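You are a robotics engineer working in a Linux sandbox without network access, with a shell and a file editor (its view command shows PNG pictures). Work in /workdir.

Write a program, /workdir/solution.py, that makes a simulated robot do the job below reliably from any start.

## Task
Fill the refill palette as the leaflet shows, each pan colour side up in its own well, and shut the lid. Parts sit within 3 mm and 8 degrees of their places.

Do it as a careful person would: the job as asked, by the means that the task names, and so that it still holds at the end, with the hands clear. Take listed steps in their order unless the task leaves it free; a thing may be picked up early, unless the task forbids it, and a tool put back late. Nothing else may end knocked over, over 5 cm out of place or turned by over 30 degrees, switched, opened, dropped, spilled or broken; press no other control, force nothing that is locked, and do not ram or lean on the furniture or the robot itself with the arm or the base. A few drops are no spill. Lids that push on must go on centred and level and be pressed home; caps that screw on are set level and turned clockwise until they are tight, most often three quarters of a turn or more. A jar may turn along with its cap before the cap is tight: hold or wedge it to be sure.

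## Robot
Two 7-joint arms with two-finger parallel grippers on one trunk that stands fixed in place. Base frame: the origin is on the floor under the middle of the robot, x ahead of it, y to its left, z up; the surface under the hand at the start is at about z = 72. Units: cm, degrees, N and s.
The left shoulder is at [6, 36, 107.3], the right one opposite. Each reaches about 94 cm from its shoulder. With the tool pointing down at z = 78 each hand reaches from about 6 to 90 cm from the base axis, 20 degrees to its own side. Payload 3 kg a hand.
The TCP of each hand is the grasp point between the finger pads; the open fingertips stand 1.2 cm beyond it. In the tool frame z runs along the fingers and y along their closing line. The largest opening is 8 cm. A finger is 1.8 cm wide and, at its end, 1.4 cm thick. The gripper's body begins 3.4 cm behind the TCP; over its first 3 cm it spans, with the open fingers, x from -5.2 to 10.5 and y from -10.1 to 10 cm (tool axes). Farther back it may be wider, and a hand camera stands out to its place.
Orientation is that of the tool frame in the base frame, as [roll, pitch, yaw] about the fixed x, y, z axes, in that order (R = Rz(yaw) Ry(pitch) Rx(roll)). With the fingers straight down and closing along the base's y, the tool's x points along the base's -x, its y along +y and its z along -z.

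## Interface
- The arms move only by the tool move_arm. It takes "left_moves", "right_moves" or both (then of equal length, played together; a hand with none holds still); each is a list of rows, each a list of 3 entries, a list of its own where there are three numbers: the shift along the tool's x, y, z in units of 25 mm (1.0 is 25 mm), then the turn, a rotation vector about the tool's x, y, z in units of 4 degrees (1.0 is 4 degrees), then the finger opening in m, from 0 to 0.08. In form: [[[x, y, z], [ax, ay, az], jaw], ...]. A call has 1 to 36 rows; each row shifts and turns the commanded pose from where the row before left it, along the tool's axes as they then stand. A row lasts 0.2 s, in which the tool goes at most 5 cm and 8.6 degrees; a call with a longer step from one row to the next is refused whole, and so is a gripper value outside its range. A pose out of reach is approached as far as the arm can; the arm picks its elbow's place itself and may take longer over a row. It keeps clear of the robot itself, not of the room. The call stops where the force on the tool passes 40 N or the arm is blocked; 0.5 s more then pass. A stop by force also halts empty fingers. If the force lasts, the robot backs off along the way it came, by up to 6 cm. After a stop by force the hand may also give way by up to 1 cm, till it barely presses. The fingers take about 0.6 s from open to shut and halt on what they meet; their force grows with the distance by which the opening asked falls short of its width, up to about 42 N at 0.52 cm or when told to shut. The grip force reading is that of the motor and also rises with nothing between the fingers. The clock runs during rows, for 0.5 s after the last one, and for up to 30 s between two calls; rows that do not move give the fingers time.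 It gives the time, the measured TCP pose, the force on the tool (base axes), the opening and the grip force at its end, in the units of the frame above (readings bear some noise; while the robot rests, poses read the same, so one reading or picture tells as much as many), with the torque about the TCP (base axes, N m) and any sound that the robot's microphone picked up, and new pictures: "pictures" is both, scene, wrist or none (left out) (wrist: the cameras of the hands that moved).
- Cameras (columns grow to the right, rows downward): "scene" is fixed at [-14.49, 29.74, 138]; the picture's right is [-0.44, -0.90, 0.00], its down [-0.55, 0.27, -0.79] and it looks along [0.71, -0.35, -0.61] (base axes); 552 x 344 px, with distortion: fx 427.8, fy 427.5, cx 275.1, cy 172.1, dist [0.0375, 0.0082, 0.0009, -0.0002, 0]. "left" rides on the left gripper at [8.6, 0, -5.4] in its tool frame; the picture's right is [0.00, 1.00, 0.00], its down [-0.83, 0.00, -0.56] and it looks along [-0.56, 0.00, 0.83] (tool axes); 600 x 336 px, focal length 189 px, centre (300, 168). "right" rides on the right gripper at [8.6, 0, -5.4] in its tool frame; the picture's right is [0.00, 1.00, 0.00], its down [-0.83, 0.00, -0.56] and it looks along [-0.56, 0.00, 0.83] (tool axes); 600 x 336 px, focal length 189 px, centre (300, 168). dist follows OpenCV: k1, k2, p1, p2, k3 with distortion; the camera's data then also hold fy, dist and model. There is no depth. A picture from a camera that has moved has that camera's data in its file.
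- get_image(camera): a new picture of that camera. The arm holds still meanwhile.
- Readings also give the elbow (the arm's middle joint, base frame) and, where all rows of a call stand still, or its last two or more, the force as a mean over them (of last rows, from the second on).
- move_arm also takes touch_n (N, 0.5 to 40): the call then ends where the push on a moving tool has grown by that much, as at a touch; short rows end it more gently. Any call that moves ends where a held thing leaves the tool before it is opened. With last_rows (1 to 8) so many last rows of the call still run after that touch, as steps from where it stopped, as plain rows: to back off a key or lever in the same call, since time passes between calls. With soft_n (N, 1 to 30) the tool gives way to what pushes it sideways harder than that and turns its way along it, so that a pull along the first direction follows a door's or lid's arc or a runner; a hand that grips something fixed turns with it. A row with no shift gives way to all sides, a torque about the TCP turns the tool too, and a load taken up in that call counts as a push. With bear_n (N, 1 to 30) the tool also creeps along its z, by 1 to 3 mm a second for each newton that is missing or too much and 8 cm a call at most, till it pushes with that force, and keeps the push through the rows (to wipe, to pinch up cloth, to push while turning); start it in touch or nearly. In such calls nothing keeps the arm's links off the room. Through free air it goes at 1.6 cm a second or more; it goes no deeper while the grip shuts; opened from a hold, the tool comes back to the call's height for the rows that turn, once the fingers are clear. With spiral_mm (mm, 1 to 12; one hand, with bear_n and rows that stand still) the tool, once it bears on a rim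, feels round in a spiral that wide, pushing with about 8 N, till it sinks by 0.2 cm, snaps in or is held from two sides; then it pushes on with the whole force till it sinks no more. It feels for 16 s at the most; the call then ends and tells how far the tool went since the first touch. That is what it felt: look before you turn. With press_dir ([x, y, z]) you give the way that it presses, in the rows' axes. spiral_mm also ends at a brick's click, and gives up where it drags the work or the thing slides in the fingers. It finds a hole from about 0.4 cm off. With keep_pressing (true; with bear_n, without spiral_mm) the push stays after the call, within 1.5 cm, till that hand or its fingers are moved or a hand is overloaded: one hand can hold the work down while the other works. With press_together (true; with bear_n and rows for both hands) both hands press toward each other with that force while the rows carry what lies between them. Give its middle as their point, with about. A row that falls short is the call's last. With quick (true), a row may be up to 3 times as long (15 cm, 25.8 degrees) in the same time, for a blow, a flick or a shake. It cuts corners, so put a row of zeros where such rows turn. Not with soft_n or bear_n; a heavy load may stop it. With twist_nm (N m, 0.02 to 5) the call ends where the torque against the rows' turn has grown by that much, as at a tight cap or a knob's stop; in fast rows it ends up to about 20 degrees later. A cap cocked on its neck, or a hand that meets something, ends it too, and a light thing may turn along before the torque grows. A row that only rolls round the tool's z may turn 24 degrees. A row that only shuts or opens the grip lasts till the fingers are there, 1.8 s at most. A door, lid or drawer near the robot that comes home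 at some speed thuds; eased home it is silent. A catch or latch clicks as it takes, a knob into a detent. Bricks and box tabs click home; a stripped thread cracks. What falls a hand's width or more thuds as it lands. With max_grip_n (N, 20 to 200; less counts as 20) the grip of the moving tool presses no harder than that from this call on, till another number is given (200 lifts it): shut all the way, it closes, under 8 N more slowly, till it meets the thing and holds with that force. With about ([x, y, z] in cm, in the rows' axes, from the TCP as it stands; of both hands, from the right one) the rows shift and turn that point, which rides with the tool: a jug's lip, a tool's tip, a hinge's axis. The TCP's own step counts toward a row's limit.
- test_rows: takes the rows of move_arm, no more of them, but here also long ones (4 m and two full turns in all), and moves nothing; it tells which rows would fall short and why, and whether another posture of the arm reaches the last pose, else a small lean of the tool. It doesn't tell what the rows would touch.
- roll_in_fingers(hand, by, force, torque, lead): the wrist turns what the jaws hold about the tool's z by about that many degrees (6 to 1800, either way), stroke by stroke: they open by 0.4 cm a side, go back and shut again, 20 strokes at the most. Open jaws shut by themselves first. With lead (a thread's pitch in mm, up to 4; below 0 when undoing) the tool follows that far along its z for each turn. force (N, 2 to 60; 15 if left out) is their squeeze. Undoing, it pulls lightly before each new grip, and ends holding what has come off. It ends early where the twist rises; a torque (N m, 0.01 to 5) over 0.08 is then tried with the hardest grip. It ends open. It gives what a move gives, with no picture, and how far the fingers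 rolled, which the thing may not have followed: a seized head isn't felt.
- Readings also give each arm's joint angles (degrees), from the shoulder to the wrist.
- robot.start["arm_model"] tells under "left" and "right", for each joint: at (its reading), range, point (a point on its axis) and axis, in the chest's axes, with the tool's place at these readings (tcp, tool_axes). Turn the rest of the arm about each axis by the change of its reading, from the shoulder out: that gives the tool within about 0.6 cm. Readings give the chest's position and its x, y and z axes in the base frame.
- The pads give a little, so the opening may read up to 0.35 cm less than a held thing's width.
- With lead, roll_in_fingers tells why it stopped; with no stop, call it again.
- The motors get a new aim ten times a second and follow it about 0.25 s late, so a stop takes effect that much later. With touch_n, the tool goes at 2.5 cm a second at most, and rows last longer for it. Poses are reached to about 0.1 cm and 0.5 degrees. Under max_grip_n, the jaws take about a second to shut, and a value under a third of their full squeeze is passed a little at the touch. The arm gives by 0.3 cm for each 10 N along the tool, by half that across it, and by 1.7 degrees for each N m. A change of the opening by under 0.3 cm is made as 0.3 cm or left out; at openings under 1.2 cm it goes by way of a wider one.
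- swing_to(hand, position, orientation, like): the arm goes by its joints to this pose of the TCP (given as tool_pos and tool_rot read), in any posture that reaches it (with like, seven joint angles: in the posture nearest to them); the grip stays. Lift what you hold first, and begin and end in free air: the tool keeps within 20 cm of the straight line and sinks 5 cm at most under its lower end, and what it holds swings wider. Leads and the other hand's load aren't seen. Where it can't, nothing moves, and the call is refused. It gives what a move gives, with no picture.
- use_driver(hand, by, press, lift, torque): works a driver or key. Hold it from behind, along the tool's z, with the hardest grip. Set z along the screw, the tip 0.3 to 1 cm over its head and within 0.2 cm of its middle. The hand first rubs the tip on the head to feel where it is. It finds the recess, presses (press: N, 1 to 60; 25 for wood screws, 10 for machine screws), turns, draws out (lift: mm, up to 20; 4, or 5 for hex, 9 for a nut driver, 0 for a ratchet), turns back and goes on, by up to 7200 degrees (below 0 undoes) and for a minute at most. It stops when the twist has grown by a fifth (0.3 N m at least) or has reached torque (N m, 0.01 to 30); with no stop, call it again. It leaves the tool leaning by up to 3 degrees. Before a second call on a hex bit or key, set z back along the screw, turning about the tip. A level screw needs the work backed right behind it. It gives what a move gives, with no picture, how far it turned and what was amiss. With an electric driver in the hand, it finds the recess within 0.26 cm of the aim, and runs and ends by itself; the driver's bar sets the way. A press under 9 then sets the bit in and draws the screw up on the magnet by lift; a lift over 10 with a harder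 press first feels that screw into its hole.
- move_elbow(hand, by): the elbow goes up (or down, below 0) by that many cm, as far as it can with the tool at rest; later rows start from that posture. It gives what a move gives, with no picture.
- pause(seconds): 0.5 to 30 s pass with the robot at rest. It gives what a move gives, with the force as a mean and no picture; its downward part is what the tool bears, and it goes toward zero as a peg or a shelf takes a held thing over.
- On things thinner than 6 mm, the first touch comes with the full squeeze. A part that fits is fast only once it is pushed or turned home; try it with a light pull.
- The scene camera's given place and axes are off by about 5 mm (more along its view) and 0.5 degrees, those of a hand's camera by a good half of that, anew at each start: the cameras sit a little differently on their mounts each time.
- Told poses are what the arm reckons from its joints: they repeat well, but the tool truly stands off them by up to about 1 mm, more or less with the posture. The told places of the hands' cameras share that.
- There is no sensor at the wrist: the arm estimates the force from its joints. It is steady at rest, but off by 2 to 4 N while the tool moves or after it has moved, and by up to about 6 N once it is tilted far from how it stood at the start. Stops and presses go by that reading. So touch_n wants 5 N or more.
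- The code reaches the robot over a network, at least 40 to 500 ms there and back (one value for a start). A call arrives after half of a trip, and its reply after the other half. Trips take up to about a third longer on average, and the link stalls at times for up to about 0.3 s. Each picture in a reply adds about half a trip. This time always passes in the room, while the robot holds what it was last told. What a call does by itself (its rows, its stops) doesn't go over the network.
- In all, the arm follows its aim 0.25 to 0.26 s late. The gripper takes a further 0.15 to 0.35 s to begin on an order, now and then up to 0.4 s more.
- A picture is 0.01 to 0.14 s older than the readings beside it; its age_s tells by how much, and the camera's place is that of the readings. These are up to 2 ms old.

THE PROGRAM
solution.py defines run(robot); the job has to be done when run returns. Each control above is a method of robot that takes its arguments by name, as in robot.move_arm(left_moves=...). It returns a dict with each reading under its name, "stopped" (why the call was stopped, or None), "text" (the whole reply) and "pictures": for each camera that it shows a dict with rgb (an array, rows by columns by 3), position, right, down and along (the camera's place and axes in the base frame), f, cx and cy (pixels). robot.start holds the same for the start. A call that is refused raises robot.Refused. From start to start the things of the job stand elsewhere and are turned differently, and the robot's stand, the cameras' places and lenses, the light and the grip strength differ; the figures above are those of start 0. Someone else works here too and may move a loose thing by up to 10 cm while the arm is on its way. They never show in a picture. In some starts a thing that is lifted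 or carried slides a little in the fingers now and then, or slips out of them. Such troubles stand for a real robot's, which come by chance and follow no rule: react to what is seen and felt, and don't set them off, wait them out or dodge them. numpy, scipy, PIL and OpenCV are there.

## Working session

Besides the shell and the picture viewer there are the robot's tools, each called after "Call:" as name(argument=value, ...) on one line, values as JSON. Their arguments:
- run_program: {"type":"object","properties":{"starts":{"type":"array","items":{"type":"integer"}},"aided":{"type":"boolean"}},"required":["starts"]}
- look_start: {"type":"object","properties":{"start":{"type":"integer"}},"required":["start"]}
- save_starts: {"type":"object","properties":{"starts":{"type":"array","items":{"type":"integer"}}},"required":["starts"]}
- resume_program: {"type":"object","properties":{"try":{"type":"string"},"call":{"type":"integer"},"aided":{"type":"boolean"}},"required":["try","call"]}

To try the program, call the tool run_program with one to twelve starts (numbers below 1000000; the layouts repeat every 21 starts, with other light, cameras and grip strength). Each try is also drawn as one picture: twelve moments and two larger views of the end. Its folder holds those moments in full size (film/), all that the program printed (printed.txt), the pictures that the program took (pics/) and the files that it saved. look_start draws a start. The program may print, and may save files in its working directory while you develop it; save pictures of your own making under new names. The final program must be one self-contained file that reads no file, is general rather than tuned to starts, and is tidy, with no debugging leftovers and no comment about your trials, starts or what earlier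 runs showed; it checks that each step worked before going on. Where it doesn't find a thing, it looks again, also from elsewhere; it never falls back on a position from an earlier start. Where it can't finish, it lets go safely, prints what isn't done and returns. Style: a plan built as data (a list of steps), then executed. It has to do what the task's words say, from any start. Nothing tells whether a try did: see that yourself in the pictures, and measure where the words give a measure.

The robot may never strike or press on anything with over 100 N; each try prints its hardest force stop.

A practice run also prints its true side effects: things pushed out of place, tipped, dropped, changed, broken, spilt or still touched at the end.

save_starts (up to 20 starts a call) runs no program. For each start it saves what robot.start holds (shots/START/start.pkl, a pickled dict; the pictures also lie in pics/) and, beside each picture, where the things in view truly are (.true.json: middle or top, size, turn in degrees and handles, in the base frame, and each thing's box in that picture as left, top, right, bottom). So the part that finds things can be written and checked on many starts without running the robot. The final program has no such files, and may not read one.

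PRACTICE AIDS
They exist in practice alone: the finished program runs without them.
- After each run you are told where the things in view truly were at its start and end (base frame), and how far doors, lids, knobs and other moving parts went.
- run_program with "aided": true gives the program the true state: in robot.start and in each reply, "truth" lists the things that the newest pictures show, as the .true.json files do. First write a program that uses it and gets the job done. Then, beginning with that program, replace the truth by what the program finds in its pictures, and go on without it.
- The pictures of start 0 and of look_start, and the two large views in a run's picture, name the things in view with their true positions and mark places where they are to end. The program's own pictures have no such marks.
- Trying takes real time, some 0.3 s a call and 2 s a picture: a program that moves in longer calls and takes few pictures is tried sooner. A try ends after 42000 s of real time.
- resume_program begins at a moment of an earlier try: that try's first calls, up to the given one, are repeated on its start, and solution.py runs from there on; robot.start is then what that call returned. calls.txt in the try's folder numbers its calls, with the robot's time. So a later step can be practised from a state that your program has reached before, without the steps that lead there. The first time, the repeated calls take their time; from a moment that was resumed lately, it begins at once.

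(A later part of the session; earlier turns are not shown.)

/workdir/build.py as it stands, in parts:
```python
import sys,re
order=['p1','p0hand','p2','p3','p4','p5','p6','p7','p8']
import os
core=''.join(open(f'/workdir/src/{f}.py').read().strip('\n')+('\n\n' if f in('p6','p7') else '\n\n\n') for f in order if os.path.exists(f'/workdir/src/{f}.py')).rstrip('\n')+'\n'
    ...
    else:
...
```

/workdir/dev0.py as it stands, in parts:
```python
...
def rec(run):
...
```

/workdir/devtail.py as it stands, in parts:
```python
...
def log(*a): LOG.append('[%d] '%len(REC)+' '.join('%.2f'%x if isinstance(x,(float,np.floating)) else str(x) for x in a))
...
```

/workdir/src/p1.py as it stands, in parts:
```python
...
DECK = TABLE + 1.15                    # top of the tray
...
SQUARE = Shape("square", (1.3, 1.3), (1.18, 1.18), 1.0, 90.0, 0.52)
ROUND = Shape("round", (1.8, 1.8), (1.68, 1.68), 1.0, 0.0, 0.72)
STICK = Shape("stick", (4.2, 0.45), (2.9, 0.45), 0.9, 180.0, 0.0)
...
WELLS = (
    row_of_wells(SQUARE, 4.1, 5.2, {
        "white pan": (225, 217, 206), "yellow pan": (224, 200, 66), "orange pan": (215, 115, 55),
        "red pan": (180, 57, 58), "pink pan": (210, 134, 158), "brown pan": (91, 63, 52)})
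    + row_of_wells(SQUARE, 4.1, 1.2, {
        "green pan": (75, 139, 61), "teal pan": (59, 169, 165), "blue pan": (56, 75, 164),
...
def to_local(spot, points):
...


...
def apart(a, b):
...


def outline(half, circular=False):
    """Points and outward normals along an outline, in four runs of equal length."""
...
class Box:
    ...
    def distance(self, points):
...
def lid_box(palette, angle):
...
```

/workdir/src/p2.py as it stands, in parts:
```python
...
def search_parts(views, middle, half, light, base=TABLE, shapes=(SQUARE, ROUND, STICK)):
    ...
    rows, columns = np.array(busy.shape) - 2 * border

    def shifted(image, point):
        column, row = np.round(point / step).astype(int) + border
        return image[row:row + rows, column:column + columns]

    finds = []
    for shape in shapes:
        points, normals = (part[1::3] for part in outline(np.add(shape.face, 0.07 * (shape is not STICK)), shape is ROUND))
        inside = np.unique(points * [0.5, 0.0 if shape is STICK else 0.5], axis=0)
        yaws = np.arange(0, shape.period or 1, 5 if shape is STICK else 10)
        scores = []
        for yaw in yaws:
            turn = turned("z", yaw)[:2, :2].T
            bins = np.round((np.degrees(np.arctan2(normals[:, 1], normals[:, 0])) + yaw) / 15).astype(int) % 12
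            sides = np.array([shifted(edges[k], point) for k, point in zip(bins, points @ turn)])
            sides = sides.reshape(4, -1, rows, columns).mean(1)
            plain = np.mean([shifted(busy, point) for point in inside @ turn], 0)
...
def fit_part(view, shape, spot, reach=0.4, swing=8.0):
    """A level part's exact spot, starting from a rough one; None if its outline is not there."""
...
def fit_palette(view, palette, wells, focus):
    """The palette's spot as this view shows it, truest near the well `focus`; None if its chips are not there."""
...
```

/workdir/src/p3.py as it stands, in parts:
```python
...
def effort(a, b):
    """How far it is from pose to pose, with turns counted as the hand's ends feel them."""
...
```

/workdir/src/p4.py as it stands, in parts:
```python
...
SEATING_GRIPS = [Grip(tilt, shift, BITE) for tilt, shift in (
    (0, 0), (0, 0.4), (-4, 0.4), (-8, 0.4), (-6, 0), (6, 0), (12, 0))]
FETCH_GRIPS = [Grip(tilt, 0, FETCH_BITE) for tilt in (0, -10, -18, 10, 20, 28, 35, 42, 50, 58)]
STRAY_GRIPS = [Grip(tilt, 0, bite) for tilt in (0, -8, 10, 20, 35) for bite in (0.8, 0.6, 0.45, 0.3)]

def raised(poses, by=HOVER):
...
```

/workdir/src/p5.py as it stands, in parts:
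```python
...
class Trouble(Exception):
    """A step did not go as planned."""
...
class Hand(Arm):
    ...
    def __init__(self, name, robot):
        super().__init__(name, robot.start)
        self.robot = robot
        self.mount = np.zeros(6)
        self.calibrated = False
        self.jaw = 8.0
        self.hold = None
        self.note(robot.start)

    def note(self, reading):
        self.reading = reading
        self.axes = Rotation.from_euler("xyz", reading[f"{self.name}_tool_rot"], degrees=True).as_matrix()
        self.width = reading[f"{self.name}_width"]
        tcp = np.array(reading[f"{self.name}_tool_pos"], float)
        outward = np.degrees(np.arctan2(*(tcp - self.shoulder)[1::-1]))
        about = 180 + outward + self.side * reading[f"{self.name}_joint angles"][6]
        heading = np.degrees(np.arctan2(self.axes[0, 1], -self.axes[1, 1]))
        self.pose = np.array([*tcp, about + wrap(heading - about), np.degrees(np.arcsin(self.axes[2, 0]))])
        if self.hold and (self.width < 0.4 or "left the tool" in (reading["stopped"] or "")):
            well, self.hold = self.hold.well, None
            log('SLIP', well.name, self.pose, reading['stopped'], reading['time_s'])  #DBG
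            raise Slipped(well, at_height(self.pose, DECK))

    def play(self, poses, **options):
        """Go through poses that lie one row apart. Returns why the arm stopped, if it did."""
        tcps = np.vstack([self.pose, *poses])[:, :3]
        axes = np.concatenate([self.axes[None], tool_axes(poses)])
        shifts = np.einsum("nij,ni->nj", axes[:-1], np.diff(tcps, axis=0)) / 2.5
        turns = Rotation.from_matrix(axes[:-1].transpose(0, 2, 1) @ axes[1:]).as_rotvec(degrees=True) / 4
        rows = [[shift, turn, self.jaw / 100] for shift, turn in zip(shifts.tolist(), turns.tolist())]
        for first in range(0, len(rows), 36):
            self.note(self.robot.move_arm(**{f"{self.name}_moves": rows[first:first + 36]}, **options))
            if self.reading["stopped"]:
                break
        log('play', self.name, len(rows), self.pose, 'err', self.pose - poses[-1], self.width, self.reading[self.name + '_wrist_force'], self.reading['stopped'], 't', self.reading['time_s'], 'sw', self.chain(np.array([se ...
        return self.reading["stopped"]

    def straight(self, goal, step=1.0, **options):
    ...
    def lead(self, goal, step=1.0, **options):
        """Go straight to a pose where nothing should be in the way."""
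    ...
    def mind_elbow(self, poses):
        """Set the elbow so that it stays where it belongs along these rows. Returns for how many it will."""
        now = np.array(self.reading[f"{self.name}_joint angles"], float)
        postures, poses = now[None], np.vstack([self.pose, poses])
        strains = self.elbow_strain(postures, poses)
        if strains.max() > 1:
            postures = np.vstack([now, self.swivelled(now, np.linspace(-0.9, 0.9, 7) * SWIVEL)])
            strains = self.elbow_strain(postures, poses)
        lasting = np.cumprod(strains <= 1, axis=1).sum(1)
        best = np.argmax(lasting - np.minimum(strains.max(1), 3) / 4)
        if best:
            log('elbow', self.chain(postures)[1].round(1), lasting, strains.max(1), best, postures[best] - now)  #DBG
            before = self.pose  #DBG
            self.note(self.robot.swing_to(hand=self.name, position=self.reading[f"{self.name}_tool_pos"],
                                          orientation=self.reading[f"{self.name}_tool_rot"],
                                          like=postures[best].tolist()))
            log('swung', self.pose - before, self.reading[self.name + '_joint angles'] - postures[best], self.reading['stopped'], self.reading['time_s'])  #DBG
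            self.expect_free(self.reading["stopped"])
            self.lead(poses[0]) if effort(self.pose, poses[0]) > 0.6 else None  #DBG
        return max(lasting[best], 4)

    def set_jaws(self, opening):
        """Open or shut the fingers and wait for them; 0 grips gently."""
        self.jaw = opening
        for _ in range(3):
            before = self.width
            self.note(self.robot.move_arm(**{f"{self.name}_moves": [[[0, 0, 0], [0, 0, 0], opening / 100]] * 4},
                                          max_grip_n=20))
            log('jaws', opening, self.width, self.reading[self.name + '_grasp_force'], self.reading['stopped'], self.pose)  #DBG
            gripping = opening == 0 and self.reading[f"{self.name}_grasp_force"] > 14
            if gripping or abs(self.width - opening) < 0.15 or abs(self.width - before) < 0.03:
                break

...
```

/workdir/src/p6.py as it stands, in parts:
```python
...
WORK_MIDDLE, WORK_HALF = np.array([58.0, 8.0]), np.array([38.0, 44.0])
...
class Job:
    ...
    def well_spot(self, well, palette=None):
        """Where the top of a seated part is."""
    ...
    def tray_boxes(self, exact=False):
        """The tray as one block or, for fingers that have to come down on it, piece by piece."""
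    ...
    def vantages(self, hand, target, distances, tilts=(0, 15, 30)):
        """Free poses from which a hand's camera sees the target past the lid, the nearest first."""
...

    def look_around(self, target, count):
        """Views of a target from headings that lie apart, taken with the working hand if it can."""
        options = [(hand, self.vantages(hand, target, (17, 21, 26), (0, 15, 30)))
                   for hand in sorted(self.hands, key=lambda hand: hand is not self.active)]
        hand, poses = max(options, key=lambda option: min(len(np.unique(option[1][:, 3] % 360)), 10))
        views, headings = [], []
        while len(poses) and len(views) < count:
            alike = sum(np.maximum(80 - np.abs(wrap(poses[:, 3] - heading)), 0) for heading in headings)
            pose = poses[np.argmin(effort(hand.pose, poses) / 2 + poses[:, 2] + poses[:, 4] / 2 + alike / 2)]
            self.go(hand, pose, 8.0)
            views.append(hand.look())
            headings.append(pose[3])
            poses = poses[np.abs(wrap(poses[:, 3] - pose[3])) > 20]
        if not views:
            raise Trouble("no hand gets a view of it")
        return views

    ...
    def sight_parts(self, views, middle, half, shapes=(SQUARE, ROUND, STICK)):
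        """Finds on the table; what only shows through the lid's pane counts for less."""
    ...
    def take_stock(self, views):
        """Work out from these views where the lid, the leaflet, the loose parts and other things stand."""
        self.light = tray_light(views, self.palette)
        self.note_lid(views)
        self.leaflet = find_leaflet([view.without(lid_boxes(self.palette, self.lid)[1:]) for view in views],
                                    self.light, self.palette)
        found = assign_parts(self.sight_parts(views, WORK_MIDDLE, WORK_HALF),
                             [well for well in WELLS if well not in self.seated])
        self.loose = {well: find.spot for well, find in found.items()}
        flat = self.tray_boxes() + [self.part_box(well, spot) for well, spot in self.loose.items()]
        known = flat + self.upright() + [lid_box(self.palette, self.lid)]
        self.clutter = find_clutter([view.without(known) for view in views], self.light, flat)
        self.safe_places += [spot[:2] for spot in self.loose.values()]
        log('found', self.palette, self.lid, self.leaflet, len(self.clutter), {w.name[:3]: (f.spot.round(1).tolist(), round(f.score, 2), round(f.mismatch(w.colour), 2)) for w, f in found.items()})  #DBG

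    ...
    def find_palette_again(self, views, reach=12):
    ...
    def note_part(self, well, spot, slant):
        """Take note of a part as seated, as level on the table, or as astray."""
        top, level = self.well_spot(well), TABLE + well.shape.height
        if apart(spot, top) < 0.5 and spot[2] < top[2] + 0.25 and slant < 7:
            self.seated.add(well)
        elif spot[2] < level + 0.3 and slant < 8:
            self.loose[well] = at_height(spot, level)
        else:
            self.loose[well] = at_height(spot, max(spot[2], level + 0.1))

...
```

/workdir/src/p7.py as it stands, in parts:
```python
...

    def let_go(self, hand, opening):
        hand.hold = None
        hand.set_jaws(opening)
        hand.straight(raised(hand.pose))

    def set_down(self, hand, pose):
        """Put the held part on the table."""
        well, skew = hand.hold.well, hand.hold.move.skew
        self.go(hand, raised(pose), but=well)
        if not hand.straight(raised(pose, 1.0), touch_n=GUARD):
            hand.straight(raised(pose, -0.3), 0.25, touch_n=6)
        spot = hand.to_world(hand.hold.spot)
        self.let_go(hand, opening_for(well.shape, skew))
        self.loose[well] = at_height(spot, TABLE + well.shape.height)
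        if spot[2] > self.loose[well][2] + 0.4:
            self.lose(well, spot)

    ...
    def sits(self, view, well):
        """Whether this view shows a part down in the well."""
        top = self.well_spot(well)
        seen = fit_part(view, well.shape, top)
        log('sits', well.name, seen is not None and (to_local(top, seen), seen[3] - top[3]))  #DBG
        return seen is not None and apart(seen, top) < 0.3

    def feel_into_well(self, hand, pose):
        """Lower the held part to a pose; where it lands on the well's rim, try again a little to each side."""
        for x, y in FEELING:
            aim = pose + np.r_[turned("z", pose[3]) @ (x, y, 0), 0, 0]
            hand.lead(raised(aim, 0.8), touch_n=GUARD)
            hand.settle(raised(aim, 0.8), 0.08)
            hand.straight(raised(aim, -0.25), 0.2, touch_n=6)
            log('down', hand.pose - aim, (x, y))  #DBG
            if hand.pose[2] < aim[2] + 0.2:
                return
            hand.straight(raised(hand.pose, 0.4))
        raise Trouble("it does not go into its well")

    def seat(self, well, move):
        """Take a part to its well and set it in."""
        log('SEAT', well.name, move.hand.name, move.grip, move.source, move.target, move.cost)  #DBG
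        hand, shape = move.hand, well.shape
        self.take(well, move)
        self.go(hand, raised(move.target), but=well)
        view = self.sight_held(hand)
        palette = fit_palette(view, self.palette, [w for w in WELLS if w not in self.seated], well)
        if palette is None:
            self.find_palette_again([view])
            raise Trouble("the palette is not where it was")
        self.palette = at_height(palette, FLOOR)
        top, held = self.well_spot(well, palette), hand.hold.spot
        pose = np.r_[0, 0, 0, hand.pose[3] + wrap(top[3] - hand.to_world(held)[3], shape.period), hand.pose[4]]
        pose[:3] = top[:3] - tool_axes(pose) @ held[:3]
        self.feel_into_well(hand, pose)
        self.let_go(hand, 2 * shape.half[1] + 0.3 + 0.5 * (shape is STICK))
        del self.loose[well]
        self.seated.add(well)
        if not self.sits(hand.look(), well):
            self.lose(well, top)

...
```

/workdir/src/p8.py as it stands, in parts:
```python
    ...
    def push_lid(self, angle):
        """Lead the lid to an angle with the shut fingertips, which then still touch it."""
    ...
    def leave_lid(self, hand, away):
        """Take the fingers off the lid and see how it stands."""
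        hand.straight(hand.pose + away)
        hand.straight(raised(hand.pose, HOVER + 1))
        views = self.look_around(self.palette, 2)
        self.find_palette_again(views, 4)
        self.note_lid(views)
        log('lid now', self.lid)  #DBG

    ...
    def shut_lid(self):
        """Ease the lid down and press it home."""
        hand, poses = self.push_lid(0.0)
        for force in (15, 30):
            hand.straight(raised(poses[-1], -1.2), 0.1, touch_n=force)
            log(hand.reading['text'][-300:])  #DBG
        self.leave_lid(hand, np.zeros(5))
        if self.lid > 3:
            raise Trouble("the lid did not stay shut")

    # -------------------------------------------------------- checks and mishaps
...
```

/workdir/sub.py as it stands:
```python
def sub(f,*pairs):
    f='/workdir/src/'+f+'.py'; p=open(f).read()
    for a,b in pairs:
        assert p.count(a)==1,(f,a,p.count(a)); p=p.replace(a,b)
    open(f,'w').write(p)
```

```bash
cd /workdir && python - <<'E'
from sub import sub
sub('p2',('''        points, normals = (part[1::3] for part in outline(np.add(shape.face, 0.07 * (shape is not STICK)), shape is ROUND))
''','''        rim = np.add(shape.face, 0.07 * (shape is not STICK))
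        points, normals = (part[1::3] for part in outline(rim, shape is ROUND))
'''))
sub('p4',('''for bite in (0.8, 0.6, 0.45, 0.3)]''','''for bite in (0.8, 0.6, 0.45, 0.3)] + SEATING_GRIPS'''))
sub('p5',('''            self.lead(poses[0]) if effort(self.pose, poses[0]) > 0.6 else None  #DBG
''',''),
('''        self.hold = None
        self.note(robot.start)
''','''        self.hold = None
        self.clicks = 0
        self.note(robot.start)
'''),
('''        self.width = reading[f"{self.name}_width"]
''','''        self.width = reading[f"{self.name}_width"]
        self.clicks += "click" in (reading.get("heard") or "")
'''),
(''' [l for l in self.reading['text'].splitlines() if 'sound' in l or 'hear' in l] or '')''',''' self.reading.get('heard') or '')'''),
('''    def set_jaws(self, opening):
        """Open or shut the fingers and wait for them; 0 grips gently."""
        self.jaw = opening
        for _ in range(3):
            before = self.width
            self.note(self.robot.move_arm(**{f"{self.name}_moves": [[[0, 0, 0], [0, 0, 0], opening / 100]] * 4},
                                          max_grip_n=20))
''','''    def set_jaws(self, opening, aside=0.0):
        """Open or shut the fingers and wait for them; 0 grips gently. The hand moves `aside` along their line."""
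        self.jaw = opening
        for shift in (aside, 0, 0):
            before = self.width
            rows = [[[0, y / 2.5, 0], [0, 0, 0], opening / 100] for y in (shift, 0, 0, 0)]
            self.note(self.robot.move_arm(**{f"{self.name}_moves": rows}, max_grip_n=20))
'''))
sub('p6',('''    def look_around(self, target, count):
        """Views of a target from headings that lie apart, taken with the working hand if it can."""
        options = [(hand, self.vantages(hand, target, (17, 21, 26), (0, 15, 30)))
''','''    def look_around(self, target, count, distances=(17, 21, 26)):
        """Views of a target from headings that lie apart, taken with the working hand if it can."""
        options = [(hand, self.vantages(hand, target, distances))
'''),
('''        if apart(spot, top) < 0.5 and spot[2] < top[2] + 0.25 and slant < 7:
            self.seated.add(well)
        elif spot[2] < level + 0.3 and slant < 8:
''','''        if apart(spot, top) < 0.45 and spot[2] < top[2] + 0.1 and slant < 9:
            self.seated.add(well)
        elif spot[2] < level + 0.25 and (slant < 9 or self.tray_boxes()[0].distance(spot[:3]) > well.shape.half[0]):
'''))
sub('p7',('''    def let_go(self, hand, opening):
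        hand.hold = None
        hand.set_jaws(opening)
''','''    def let_go(self, hand, opening, aside=0.0):
        hand.hold = None
        hand.set_jaws(opening, aside)
'''),
('''            hand.straight(raised(pose, -0.3), 0.25, touch_n=6)
''','''            hand.straight(raised(pose, -0.3), 0.16, touch_n=6)
'''),
('''        top = self.well_spot(well)
        seen = fit_part(view, well.shape, top)
        log('sits', well.name, seen is not None and (to_local(top, seen), seen[3] - top[3]))  #DBG
        return seen is not None and apart(seen, top) < 0.3
''','''        palette = fit_palette(view, self.palette, self.empty_wells(), well)
        top = self.well_spot(well, palette)
        seen = fit_part(view, well.shape, top, 0.5)
        log('sits', well.name, seen is not None and (to_local(top, seen), seen[3] - top[3]))  #DBG
        return seen is not None and apart(seen, top) < (0.45 if palette is None else 0.3)

    def empty_wells(self):
        return [well for well in WELLS if well not in self.seated]

    def leeway(self, hand, well):
        """How far the hand gives way along the fingers' line, so that they open clear of a seated neighbour."""
        offsets = [(self.well_spot(other) - self.well_spot(well))[:3] @ hand.axes for other in self.seated]
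        return -0.1 * sum(np.sign(y) for x, y, _ in offsets if abs(x) < 1.5 and abs(y) < 4.5)
'''),
('''            hand.straight(raised(aim, -0.25), 0.2, touch_n=6)
''','''            hand.straight(raised(aim, -0.15), 0.14, touch_n=6)
'''),
('''fit_palette(view, self.palette, [w for w in WELLS if w not in self.seated], well)
        if palette is None:
            self.find''','''fit_palette(view, self.palette, self.empty_wells(), well)
        if palette is None:
            self.find'''),
('''        self.let_go(hand, 2 * shape.half[1] + 0.3 + 0.5 * (shape is STICK))
''','''        self.let_go(hand, 2 * shape.half[1] + {SQUARE: 0.22, ROUND: 0.3, STICK: 0.8}[shape], self.leeway(hand, well))
'''))
sub('p6',('''                             [well for well in WELLS if well not in self.seated])
''','''                             self.empty_wells())
'''),('''self.sight_parts(views, WORK_MIDDLE, WORK_HALF),
                             self.empty_wells())''','''self.sight_parts(views, WORK_MIDDLE, WORK_HALF), self.empty_wells())'''))
sub('p8',('''        views = self.look_around(self.palette, 2)
        self.find_palette_again(views, 4)
''','''        middle = (lid_box(self.palette, self.lid).middle + self.palette[:3]) / 2
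        views = self.look_around(np.maximum(middle, (-np.inf, -np.inf, DECK + 3)), 2, (26, 32))
        self.find_palette_again(views, 4)
'''),
('''        hand, poses = self.push_lid(0.0)
        for force in (15, 30):
            hand.straight(raised(poses[-1], -1.2), 0.1, touch_n=force)
            log(hand.reading['text'][-300:])  #DBG
        self.leave_lid(hand, np.zeros(5))
        if self.lid > 3:
            raise Trouble("the lid did not stay shut")
''','''        clicks = {hand: hand.clicks for hand in self.hands}
        hand, poses = self.push_lid(0.0)
        for force in (15, 32):
            hand.straight(raised(poses[-1], -1.2), 0.1, touch_n=force)
            if hand.clicks > clicks[hand]:
                break
        self.leave_lid(hand, np.zeros(5))
        if self.lid > 3:
            raise Trouble("the lid did not stay shut")
        if hand.clicks == clicks[hand]:
            raise Trouble("its catch did not click")
'''))
E
python build.py dev; cat t4.py
```

```text
1747 lines
from dev0 import *
W=pickle.load(open('v/worlds3.pkl','rb'))
for k in map(int,sys.argv[1:]):
    job=world_job(W[k]); t=time.time(); line=[]
    for well in WELLS:
        if well not in job.loose: continue
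        s=job.seatings(well); m=job.direct_move(well,job.loose[well],s)
        tag=well.name[:4]
        if not s: line.append(tag+':NOSEAT')
        elif m: line.append(m.hand.name[0]+('%d'%m.grip.tilt if m.grip.tilt else '')+('s' if m.grip.shift else '')); job.active=m.hand
        else:
            f=job.fetchings(well); loc=to_local(job.palette,job.loose[well])[:2].round(0)
            if f:
                m=job.staging_move(well,job.lid)
                line.append('[%s%s F%s t%d k%d]'%(tag,loc,m.hand.name[0],m.grip.tilt,m.skew) if m else '[%s NOSTAGE]'%tag)
            else:
                ok=[(a,[(g.hand.name[0],g.grip.tilt,g.skew) for g in job.fetchings(well,a)[:1]]) for a in (90,75,60,30)]
                line.append('<%s%s %s>'%(tag,loc,next((o for o in ok if o[1]),'NONE')))
        del job.loose[well]; job.seated.add(well)
    print(k,' '.join(line),'%.0fs'%(time.time()-t),flush=True)
```

Call:
run_program(starts=[0,18], aided=true)

```text
start 0: the program ran to its end; ended at 1208 s after 561 calls; force stops 0; side effects: none; picture: runs/013_start0/film.png
truly, at the start (base frame, cm): refill palette middle [53.1, -4.4, 72.6], turned 106.0 degrees; white eyeshadow pan middle [70.2, 9.7, 72.5], turned -114.0 degrees; yellow eyeshadow pan middle [76.2, 5.7, 72.5], turned 52.0 degrees; orange eyeshadow pan middle [35.0, -13.9, 72.5], turned -32.0 degrees; red eyeshadow pan middle [87.4, 14.1, 72.5], turned -72.0 degrees; pink eyeshadow pan middle [80.2, -7.6, 72.5], turned 74.0 degrees; brown eyeshadow pan middle [72.0, 19.9, 72.5], turned 0.0 degrees; green eyeshadow pan middle [59.9, 21.4, 72.5], turned -103.0 degrees; teal eyeshadow pan middle [82.2, -0.4, 72.5], turned -112.0 degrees; blue eyeshadow pan middle [79.9, 11.5, 72.5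], turned -17.0 degrees; purple eyeshadow pan middle [61.9, 14.4, 72.5], turned -33.0 degrees; grey eyeshadow pan middle [72.9, -16.4, 72.5], turned 96.0 degrees; black eyeshadow pan middle [73.3, -10.6, 72.5], turned 125.0 degrees; highlighter pan middle [28.4, -4.3, 72.5], turned 154.0 degrees; rose blush pan middle [29.4, -17.5, 72.5], turned 98.0 degrees; peach blush pan middle [49.1, 14.9, 72.5], turned -63.0 degrees
truly, at the end (base frame, cm): refill palette middle [53.4, -5.3, 72.6], turned 106.0 degrees; white eyeshadow pan middle [51.3, -16.6, 73.2], turned 17.0 degrees; yellow eyeshadow pan middle [50.1, -12.6, 73.2], turned 16.0 degrees; orange eyeshadow pan middle [49.0, -8.7, 73.2], turned -74.0 degrees; red eyeshadow pan middle [47.8, -4.8, 73.2], turned -74.0 degrees; pink eyeshadow pan middle [46.6, -0.8, 73.2], turned -74.0 degrees; brown eyeshadow pan middle [45.5, 3.1, 73.2], turned 17.0 degrees; green eyeshadow pan middle [55.2, -15.4, 73.2], turned -74.0 degrees; teal eyeshadow pan middle [54.0, -11.5, 73.2], turned -73.0 degrees; blue eyeshadow pan middle [52.9, -7.6, 73.2], turned 16.0 degrees; purple eyeshadow pan middle [51.6, -3.7, 73.2], turned -74.0 degrees; grey eyeshadow pan middle [50.5, 0.2, 73.2], turned -164.0 degrees; black eyeshadow pan middle [49.4, 4.2, 73.2], turned -164.0 degrees; highlighter pan middle [58.8, -12.8, 73.1], turned 137.0 degrees; rose blush pan middle [57.1, -7.3, 73.1], turned 99.0 degrees; peach blush pan middle [55.4, -1.7, 73.1], turned -62.0 degrees
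The palette is filled and its lid is shut.
561 calls; slips 1 troubles 6 []

start 18: the program ran to its end; ended at 874 s after 472 calls; force stops 0; side effects: none; picture: runs/013_start18/film.png
truly, at the start (base frame, cm): refill palette middle [53.3, -8.5, 72.6], turned 177.0 degrees; white eyeshadow pan middle [79.7, 7.2, 72.5], turned -32.0 degrees; yellow eyeshadow pan middle [82.9, 14.9, 72.5], turned -131.0 degrees; orange eyeshadow pan middle [70.5, 10.7, 72.5], turned -93.0 degrees; red eyeshadow pan middle [83.1, -1.2, 72.5], turned 19.0 degrees; pink eyeshadow pan middle [58.7, 18.9, 72.5], turned 99.0 degrees; brown eyeshadow pan middle [62.5, 9.0, 72.5], turned 103.0 degrees; green eyeshadow pan middle [61.0, 14.0, 72.5], turned 156.0 degrees; teal eyeshadow pan middle [72.6, 5.0, 72.5], turned -180.0 degrees; blue eyeshadow pan middle [75.5, -17.4, 72.5], turned -95.0 degrees; purple eyeshadow pan middle [53.0, 14.5, 72.5], turned -82.0 degrees; grey eyeshadow pan middle [85.2, 9.3, 72.5], turned 80.0 degrees; black eyeshadow pan middle [67.2, 16.2, 72.5], turned 157.0 degrees; highlighter pan middle [52.5, 8.2, 72.5], turned 138.0 degrees; rose blush pan middle [34.5, -0.3, 72.5], turned -66.0 degrees; peach blush pan middle [25.0, 0.4, 72.5], turned 113.0 degrees
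truly, at the end (base frame, cm): refill palette middle [54.1, -8.6, 72.6], turned 177.0 degrees; white eyeshadow pan middle [64.1, -14.3, 73.2], turned -93.0 degrees; yellow eyeshadow pan middle [60.0, -14.1, 73.2], turned 177.0 degrees; orange eyeshadow pan middle [55.9, -13.9, 73.2], turned -93.0 degrees; red eyeshadow pan middle [51.8, -13.7, 73.2], turned -3.0 degrees; pink eyeshadow pan middle [47.7, -13.5, 73.1], turned 87.0 degrees; brown eyeshadow pan middle [43.6, -13.2, 73.2], turned 87.0 degrees; green eyeshadow pan middle [64.3, -10.3, 73.2], turned 177.0 degrees; teal eyeshadow pan middle [60.2, -10.1, 73.2], turned 177.0 degrees; blue eyeshadow pan middle [56.1, -9.9, 73.2], turned 177.0 degrees; purple eyeshadow pan middle [52.1, -9.6, 73.2], turned -93.0 degrees; grey eyeshadow pan middle [48.0, -9.5, 73.2], turned 87.0 degrees; black eyeshadow pan middle [43.8, -9.2, 73.2], turned 177.0 degrees; highlighter pan middle [63.0, -6.0, 73.1], turned 135.0 degrees; rose blush pan middle [57.2, -5.7, 73.1], turned -69.0 degrees; peach blush pan middle [51.4, -5.4, 73.1], turned 140.0 degrees
The palette is filled and its lid is shut.
472 calls; slips 2 troubles 2 []
```

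View /workdir/runs/013_start0/film.png

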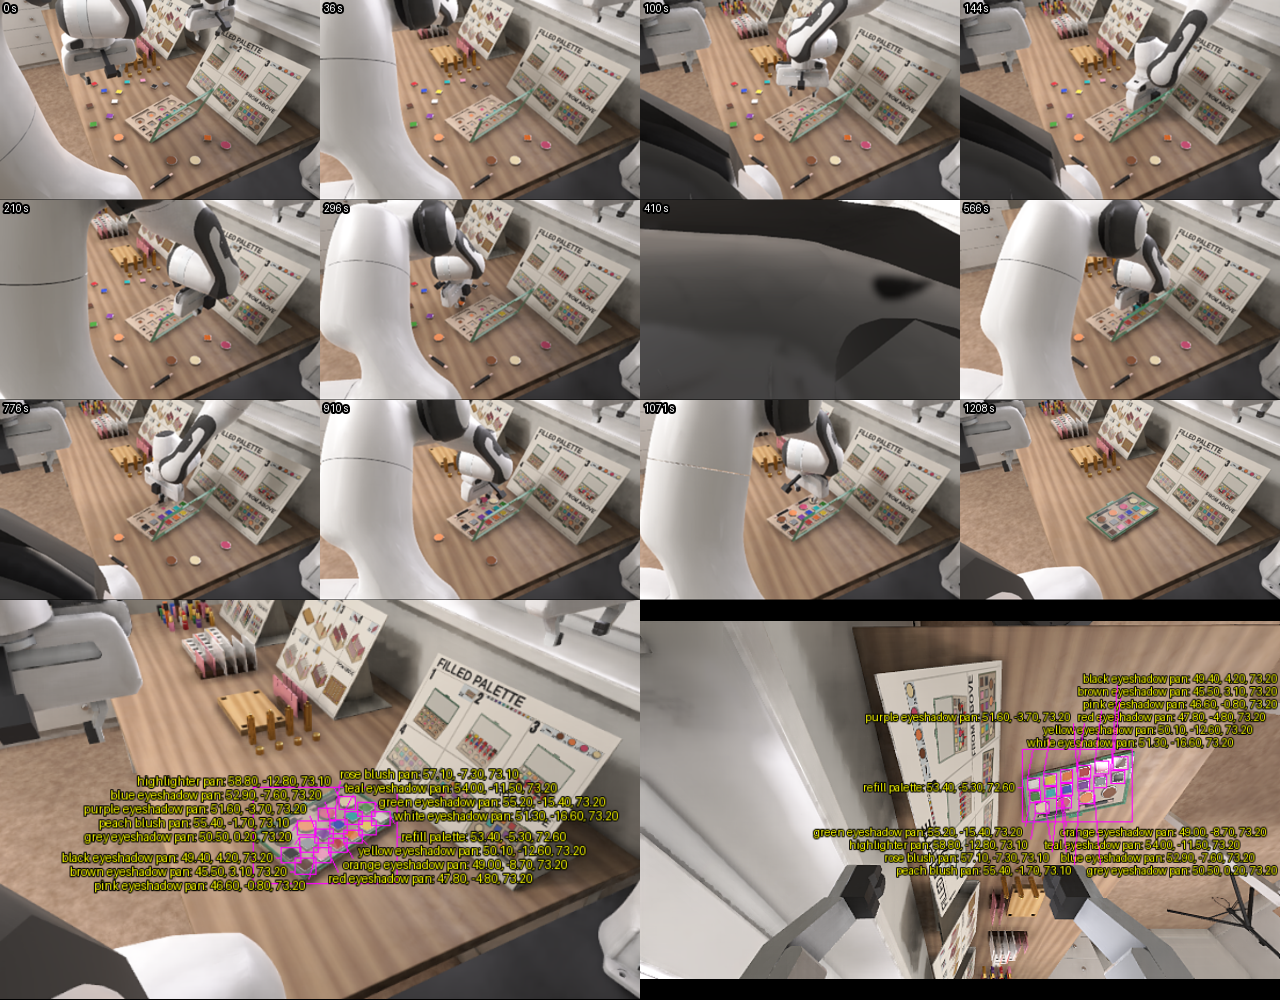

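```bash
cd /workdir && cp -r src src_c5a; for r in 013_start0 013_start18; do ./lg $r 0 999 'candidate|FOUND|SLIP|TROUBLE|STAGE|PUSH|lid now|real|click|thud'; echo; done
```

```text
[86] PUSH 112.03 55.00 left 3.00 [36.71 -9.14 85.98 16.09 0.] [51.87 -4.77 86.17 16.09 0.]
[94] lid now 54.63
[94] STAGE orange pan left G0,0 0 [35.2 -13.75 73.48 60. 0.] [64. 0. 73.48 40. 0.] 17.79
[105] PUSH 54.63 112.03 left 3.32 [56.91 -3.32 85.15 16.09 -0.] [41.22 -7.84 86.8 16.09 0.]
[115] lid now 112.44
[131] STAGE red pan left G28,0 0 [87.4 14. 73.76 20. 28.] [74. 12. 73.76 20. 28.] 20.55
[233] STAGE teal pan left G35,0 0 [82.3 -0.4 73.78 -20. 35.] [74. 2. 73.78 20. 35.] 19.67
[323] candidate [50.54 0.49 73.65 10.] 0.50 0.12 [50.4 0.49 73.63 17.17] 1.62 0.69
[323] candidate [50.24 0.34 74.65 20.] 0.38 0.12 [50.4 0.49 73.63 17.16] 1.59 0.69
[323] candidate [50.24 0.34 74.15 20.] 0.36 0.12 [50.4 0.49 73.63 17.17] 1.64 0.69
[323] candidate [54.74 -4.61 73. 60.] 0.25 0.12 [54.53 -4.57 73.24 76.12] 2.43 0.33
[323] candidate [49.49 4.39 73.65 10.] 0.23 0.11 [49.23 4.43 72.79 23.69] 4.71 0.38
[323] candidate [49.04 -2.06 73. 70.] 0.24 0.12 [49.08 -2.1 73.26 55.11] 8.44 0.33
[323] FOUND grey pan (([50.4 , 0.49, 73.63, 17.17]), 1.6151940600188948)
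[381] SLIP first applicator [60.92 -8.85 75.49 286.4 -0.] stopped in row 1 (right hand): the held thing left the tool 790.30
[381] TROUBLE set the first applicator into its well the part slipped out
[389] candidate [60.62 -8.55 73.55 110.] 0.66 0.10 [60.68 -8.7 73.45 107.6] 0.21 0.55
[389] candidate [60.77 -8.7 74.55 100.] 0.45 0.09 [61.01 -8.79 74.64 108.1] 2.93 0.37
[389] candidate [60.62 -10.2 72.9 125.] 0.39 0.06 [60.93 -10.5 72.82 112.59] 5.65 0.22
[389] candidate [51.02 3.15 74.05 155.] 0.33 0.04 [53.56 3.8 75.29 138.12] 1.93 0.05
[389] candidate [60.62 -10.35 73.55 120.] 0.34 0.08 [61.08 -10.32 73.52 109.19] 4.91 0.26
[389] candidate [60.92 -10.5 74.05 125.] 0.32 0.07 [60.81 -8.99 73.48 110.51] 55.22 0.22
[389] FOUND first applicator (([60.68, -8.7 , 73.45, 107.6]), 0.2105105974534501)
[469] TROUBLE set the bronzer into its well the palette is not where it was
[482] TROUBLE set the bronzer into its well the palette is not where it was
[509] PUSH 112.44 0.00 left 3.01 [36.89 -10.11 85.93 16.41 0.] [58.47 -3.76 75.25 16.41 -0.]
[523] lid now 3.32
[523] TROUBLE shut the lid the lid did not stay shut
[523] PUSH 3.32 0.00 left 2.93 [58.1 -3.87 77.71 16.41 -0.] [58.47 -3.76 75.25 16.41 -0.]
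[536] lid now 3.37
[536] TROUBLE shut the lid the lid did not stay shut
[536] PUSH 3.37 0.00 left 2.93 [58.1 -3.87 77.72 16.41 -0.] [58.47 -3.76 75.25 16.41 -0.]
[548] lid now 3.33
[548] TROUBLE shut the lid the lid did not stay shut
[548] PUSH 3.33 0.00 left 2.93 [58.1 -3.87 77.71 16.41 -0.] [58.47 -3.76 75.25 16.41 -0.]
[554] play left 20 [58.57 -3.82 75.43 16.5 0.2] err [0.1 -0.06 1.38 0.09 0.2] 0.02 [-10.9, 9.2, 33.7] t 1193.30 sw 9.20 ey 22.10 twist 9.64 click
[560] lid now 1.49
[561] real 988.43 cpu 74.17

[119] STAGE red pan right G28,0 0 [83.2 -1. 73.76 380. 28.] [76. 0. 73.76 360. 28.] 21.65
[254] STAGE grey pan left G28,0 0 [85.3 9.5 73.76 -10. 28.] [72. 6. 73.76 10. 28.] 18.20
[292] SLIP black pan [43.95 -9.23 78.04 87.3 0.3] stopped in row 14 (left hand): the held thing left the tool 538.30
[292] TROUBLE set the black pan into its well the part slipped out
[300] candidate [44.25 -9.38 74.15 60.] 0.51 0.09 [44.15 -9.52 74.01 59.06] 16.93 0.77
[300] candidate [44.4 -9.68 73.65 60.] 0.48 0.09 [44.15 -9.52 74.01 58.87] 17.44 0.78
[300] candidate [44.1 -9.53 74.65 60.] 0.40 0.10 [44.15 -9.52 74.01 59.] 17.09 0.78
[300] candidate [44.25 -9.08 73. 0.] 0.36 0.22 [44.15 -9.52 74.01 -29.06] 17.13 0.76
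[300] FOUND black pan (([44.15, -9.52, 74.01, 58.87]), 17.444934101651093)
[300] STAGE black pan left G10,0 0 [44.15 -9.52 74.9 58.87 10.] [36. -8. 73.89 58.87 10.] 27.24
[429] SLIP bronzer [30.85 -7.4 78.07 26.9 -0.] stopped in row 7 (left hand): the held thing left the tool 783.00
[429] TROUBLE set the bronzer into its well the part slipped out
[435] candidate [32.2 -9.65 73. 0.] 0.54 0.05 [32.11 -9.82 72.95 15.21] 0.47 0.64
[435] candidate [22.75 4. 73. 0.] 0.13 0.40 [22.46 4.12 72.43 -1.58] 18.80 0.13
[435] candidate [22.6 -11.75 73. 0.] 0.12 0.40 [22.12 -11.79 72.09 -0.87] 9.14 0.19
[435] candidate [22.6 -4.4 73. 0.] 0.12 0.40 [21.84 -4.59 72.11 21.84] 6.42 0.15
[435] candidate [22.9 0.1 73. 0.] 0.13 0.41 [22.68 -0.24 72.43 6.17] 31.10 0.13
[435] candidate [22.3 5.35 73. 0.] 0.10 0.44 [22.82 4.56 72.59 -0.46] 53.25 0.12
[435] FOUND bronzer (([32.11, -9.82, 72.95, 15.21]), 0.46811390012517223)
[457] PUSH 111.90 0.00 right 7.11 [53.16 -26.19 86. 116.8 0.] [54.4 -3.85 75.25 116.8 -0.]
[465] play right 19 [54.48 -3.98 75.35 116.9 0.1] err [0.08 -0.13 1.3 0.1 0.1] 0.00 [0.8, 0.5, 2.3] stopped in row 14 (right hand): the force on the tool changed by as much as was asked; the
[471] lid now 0.58
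[472] real 729.10 cpu 53.29
```

```bash
cd /workdir && W=230 ./lg 013_start0 372 383 'play|jaws|held|SEAT|down|palette|SLIP'; echo; W=230 ./lg 013_start0 455 496 'palette|SEAT|TROUBLE|sits'; echo; W=200 ./lg 013_start0 513 556 'play' | grep -E "\[5(1[4-8]|2[7-9]|3[01]|5[2-5])\]"; python - <<'E'
from dev0 import *
st,calls,S=rec('013_start0')
for i in (381,516,517,518,554):
    print(i,calls[i-1][1].get('touch_n'),calls[i-1][2]['text'][:330].replace('\n',' | '))
E
```

```text
[372] play right 1 [60.91 -8.95 75.23 286.9 0.4] err [0.01 0.05 0. 0.47 0.3] 0.91 [0.6, -1.2, -1.2] t 776.90 sw 5.06 ey -26.50 twist 6.98 
[373] play right 8 [60.91 -8.95 75.04 286.4 0.3] err [0.01 0.05 0.76 -0.02 0.2] 0.91 [-0.8, -0.6, 1.0] stopped in row 5 (right hand): the force on the tool changed by as much as was asked; the commanded pose now lies on the row's 
[373] down [0.01 0.05 0.61 -0.02 0.2] (0.13, 0)
[374] play right 1 [60.91 -8.98 75.49 286.4 0.4] err [0. -0.03 0.05 -0. 0.1] 0.91 [0.6, -1.2, 1.1] t 780.10 sw 5.02 ey -26.50 twist 6.91 
[375] play right 1 [60.83 -8.8 75.2 286.4 -0.] err [0. -0.04 -0.03 -0.02 -0.1] 0.91 [1.1, 0.5, 0.3] t 781.30 sw 5.19 ey -26.52 twist 7.13 
[376] play right 7 [60.83 -8.75 74.7 286.4 -0.] err [0. 0.01 0.42 -0.02 -0.1] 0.91 [0.2, 0.2, 0.7] stopped in row 7 (right hand): the force on the tool changed by as much as was asked; the commanded pose now lies on the row's line
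[376] down [0. 0.01 0.27 -0.02 -0.1] (-0.13, 0)
[377] play right 1 [60.81 -8.74 75.08 286.4 -0.] err [-0.02 0.01 -0.02 0. 0.] 0.91 [0.7, 0.2, 1.0] t 785.00 sw 5.36 ey -26.49 twist 7.03 
[378] play right 1 [61.01 -8.82 75.23 286.4 -0.] err [0.02 0.02 0. -0.02 -0.1] 0.91 [-0.6, -0.1, 1.5] t 786.10 sw 5.26 ey -26.50 twist 7.13 
[379] play right 7 [61.09 -8.81 75.09 286.4 -0.] err [0.1 0.03 0.81 -0.02 -0.1] 0.91 [-0.7, -0.3, 0.0] stopped in row 5 (right hand): the force on the tool changed by as much as was asked; the commanded pose now lies on the row's 
[379] down [0.1 0.03 0.66 -0.02 -0.1] (0, 0.13)
[380] play right 1 [61.07 -8.82 75.53 286.4 -0.] err [-0.02 -0.01 0.04 0. 0.] 0.91 [-0.5, -0.2, -0.2] t 789.30 sw 5.37 ey -26.60 twist 7.16 
[381] SLIP first applicator [60.92 -8.85 75.49 286.4 -0.] stopped in row 1 (right hand): the held thing left the tool 790.30
[382] play right 4 [60.95 -8.84 78.69 286.4 -0.] err [0.03 0.01 0. 0. 0.] 0.00 [0.5, -0.5, 0.4] t 792.10 sw 5.45 ey -27.30 twist 6.73 
[383] play right 3 [60.47 -7.63 83.05 285.1 0.1] err [-0.12 -0.03 -0.05 0.1 0.1] 7.97 [0.3, -0.4, 0.8] t 793.70 sw 5.24 ey -27.51 twist 6.05 

[456] palette [53.39 -5.27 72.65 106.41] [-0.02 0. 0. -0.17] 2 2 True 0.03
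[461] palette [53.39 -5.27 72.65 106.41] [-0. -0. 0. 0.] 1 1 False 0.00
[461] sits peach blush (([-0.03, -0.01, 0.]), 0.0)
[461] SEAT bronzer left G6,0 [31.75 2.9 73.87 30. 6.] [53.81 3.92 74.52 16.41 6.] 16.02
[469] palette again [53.39 -5.52 72.65 106.41] [0. -0.25 0. 0.] 0.83
[469] TROUBLE set the bronzer into its well the palette is not where it was
[474] SEAT bronzer left G6,0 [31.73 2.89 73.87 30.17 6.] [53.81 3.92 74.52 16.41 6.] 16.04
[482] palette again [53.39 -5.52 72.65 106.41] [0. -0.25 0. 0.] 0.84
[482] TROUBLE set the bronzer into its well the palette is not where it was
[487] SEAT bronzer left G-4,0.4 [31.27 2.75 73.84 210.08 -4.] [53.43 3.81 74.49 196.41 -4.] 15.06

[515] play left 40 [58.46 -3.82 75.91 16.5 0.] err [-0.01 -0.06 0.66 0.09 0.] 0.02 [0.1, 1.8, 4.3] stopped in row 4 (left hand): the force on the tool changed by as much as was asked; the commanded po
[516] play left 19 [58.5 -3.83 75.89 16.5 0.5] err [0.03 -0.07 1.84 0.09 0.5] 0.02 [-2.1, 2.8, 7.5] stopped in row 9 (left hand): the force on the tool changed by as much as was asked; the commanded p
[517] play left 20 [58.53 -3.85 75.85 16.6 0.3] err [0.06 -0.09 1.8 0.19 0.3] 0.02 [-4.3, 1.7, 7.7] stopped in row 20 (left hand): the force on the tool changed by as much as was asked; the commanded 
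[518] play left 1 [58.53 -3.85 75.87 16.6 0.] err [0. 0. 0.02 0. -0.3] 0.02 [-1.0, 0.2, 5.6] t 1108.50 sw 10.17 ey 22.49 twist 10.35 
[527] play left 4 [58.1 -3.84 77.7 16.4 0.] err [-0. 0.03 -0.01 -0.01 0.] 0.07 [1.3, 0.1, 0.7] t 1127.20 sw 3.46 ey 20.50 twist 3.66 
[528] play left 4 [58.43 -3.78 75.93 16.5 0.1] err [-0.04 -0.02 0.68 0.09 0.1] 0.00 [1.2, 2.1, 3.8] stopped in row 4 (left hand): the force on the tool changed by as much as was asked; the commanded p
[529] play left 20 [58.47 -3.79 75.9 16.5 0.6] err [0. -0.03 1.85 0.09 0.6] 0.00 [-1.3, 0.7, 4.9] stopped in row 10 (left hand): the force on the tool changed by as much as was asked; the commanded po
[530] play left 20 [58.5 -3.77 75.87 16.7 0.3] err [0.03 -0.01 1.82 0.29 0.3] 0.00 [-2.0, 3.7, 7.1] stopped in row 19 (left hand): the force on the tool changed by as much as was asked; the commanded 
[531] play left 1 [58.52 -3.77 75.88 16.3 -0.3] err [0.02 0. 0.01 -0.4 -0.6] 0.00 [-1.2, 0.9, 8.0] t 1138.40 sw 4.16 ey 20.29 twist 4.23 
[552] play left 4 [58.48 -3.82 75.91 16.4 0.1] err [0.01 -0.06 0.66 -0.01 0.1] 0.02 [-1.5, 1.9, 3.4] stopped in row 4 (left hand): the force on the tool changed by as much as was asked; the commanded 
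[553] play left 19 [58.51 -3.83 75.89 16.5 0.3] err [0.04 -0.07 1.84 0.09 0.3] 0.02 [-1.2, 2.2, 6.0] stopped in row 8 (left hand): the force on the tool changed by as much as was asked; the commanded 
[554] play left 20 [58.57 -3.82 75.43 16.5 0.2] err [0.1 -0.06 1.38 0.09 0.2] 0.02 [-10.9, 9.2, 33.7] t 1193.30 sw 9.20 ey 22.10 twist 9.64 click
[555] play left 1 [58.58 -3.83 75.42 16.5 0.2] err [0.01 -0.01 -0.01 0. -0.] 0.02 [-11.2, 10.0, 33.4] t 1194.50 sw 9.06 ey 22.00 twist 9.58 
381 8.0 time_s: 790.3 | left_tool_pos: [33.86, 35.02, 113.91] | left_tool_rot: [-179.8, -0.2, -180.0] | left_wrist_force: [-0.1, 1.4, -0.8] | left_wrist_torque: [-0.24, -0.06, -0.04] | left_width: 7.99 | left_grasp_force: 0.1 | left_joint angles: [8.0, -52.8, -4.6, 152.4, -3.5, 80.5, 5.9] | left_elbow: [-13.9, 39.5, 133.01] | right_tool_pos: [60.92, -8.8
516 15 time_s: 1102.4 | left_tool_pos: [58.5, -3.83, 75.89] | left_tool_rot: [180.0, -0.5, 16.5] | left_wrist_force: [-2.1, 2.8, 7.5] | left_wrist_torque: [-0.15, -0.17, 0.0] | left_width: 0.02 | left_grasp_force: 0.1 | left_joint angles: [24.7, 46.9, 13.3, 99.2, -17.3, 35.6, -115.5] | left_elbow: [31.19, 22.4, 122.99] | right_tool_pos: [33.96, -34.96, 
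517 32 time_s: 1107.3 | left_tool_pos: [58.53, -3.85, 75.85] | left_tool_rot: [180.0, -0.3, 16.6] | left_wrist_force: [-4.3, 1.7, 7.7] | left_wrist_torque: [-0.22, -0.15, -0.11] | left_width: 0.02 | left_grasp_force: 0.0 | left_joint angles: [24.4, 47.1, 13.6, 98.9, -17.3, 35.9, -115.6] | left_elbow: [31.3, 22.39, 122.89] | right_tool_pos: [33.95, -34.9
518 None time_s: 1108.5 | left_tool_pos: [58.53, -3.85, 75.87] | left_tool_rot: [-179.9, 0.0, 16.6] | left_wrist_force: [-1.0, 0.2, 5.6] | left_mean force: [-1.7, 0.95, 6.46] | left_wrist_torque: [-0.19, -0.28, -0.11] | left_width: 0.02 | left_grasp_force: 0.1 | left_joint angles: [24.2, 47.2, 13.7, 98.7, -17.2, 36.3, -115.8] | left_elbow: [31.31, 22.49, 
554 32 time_s: 1193.3 | left_tool_pos: [58.57, -3.82, 75.43] | left_tool_rot: [179.6, -0.2, 16.5] | left_wrist_force: [-10.9, 9.2, 33.7] | left_wrist_torque: [-0.04, -0.22, 0.06] | left_width: 0.02 | left_grasp_force: 0.1 | left_joint angles: [25.5, 47.5, 12.3, 98.8, -15.6, 35.0, -116.8] | left_elbow: [31.21, 22.1, 122.7] | right_tool_pos: [33.88, -34.9
```

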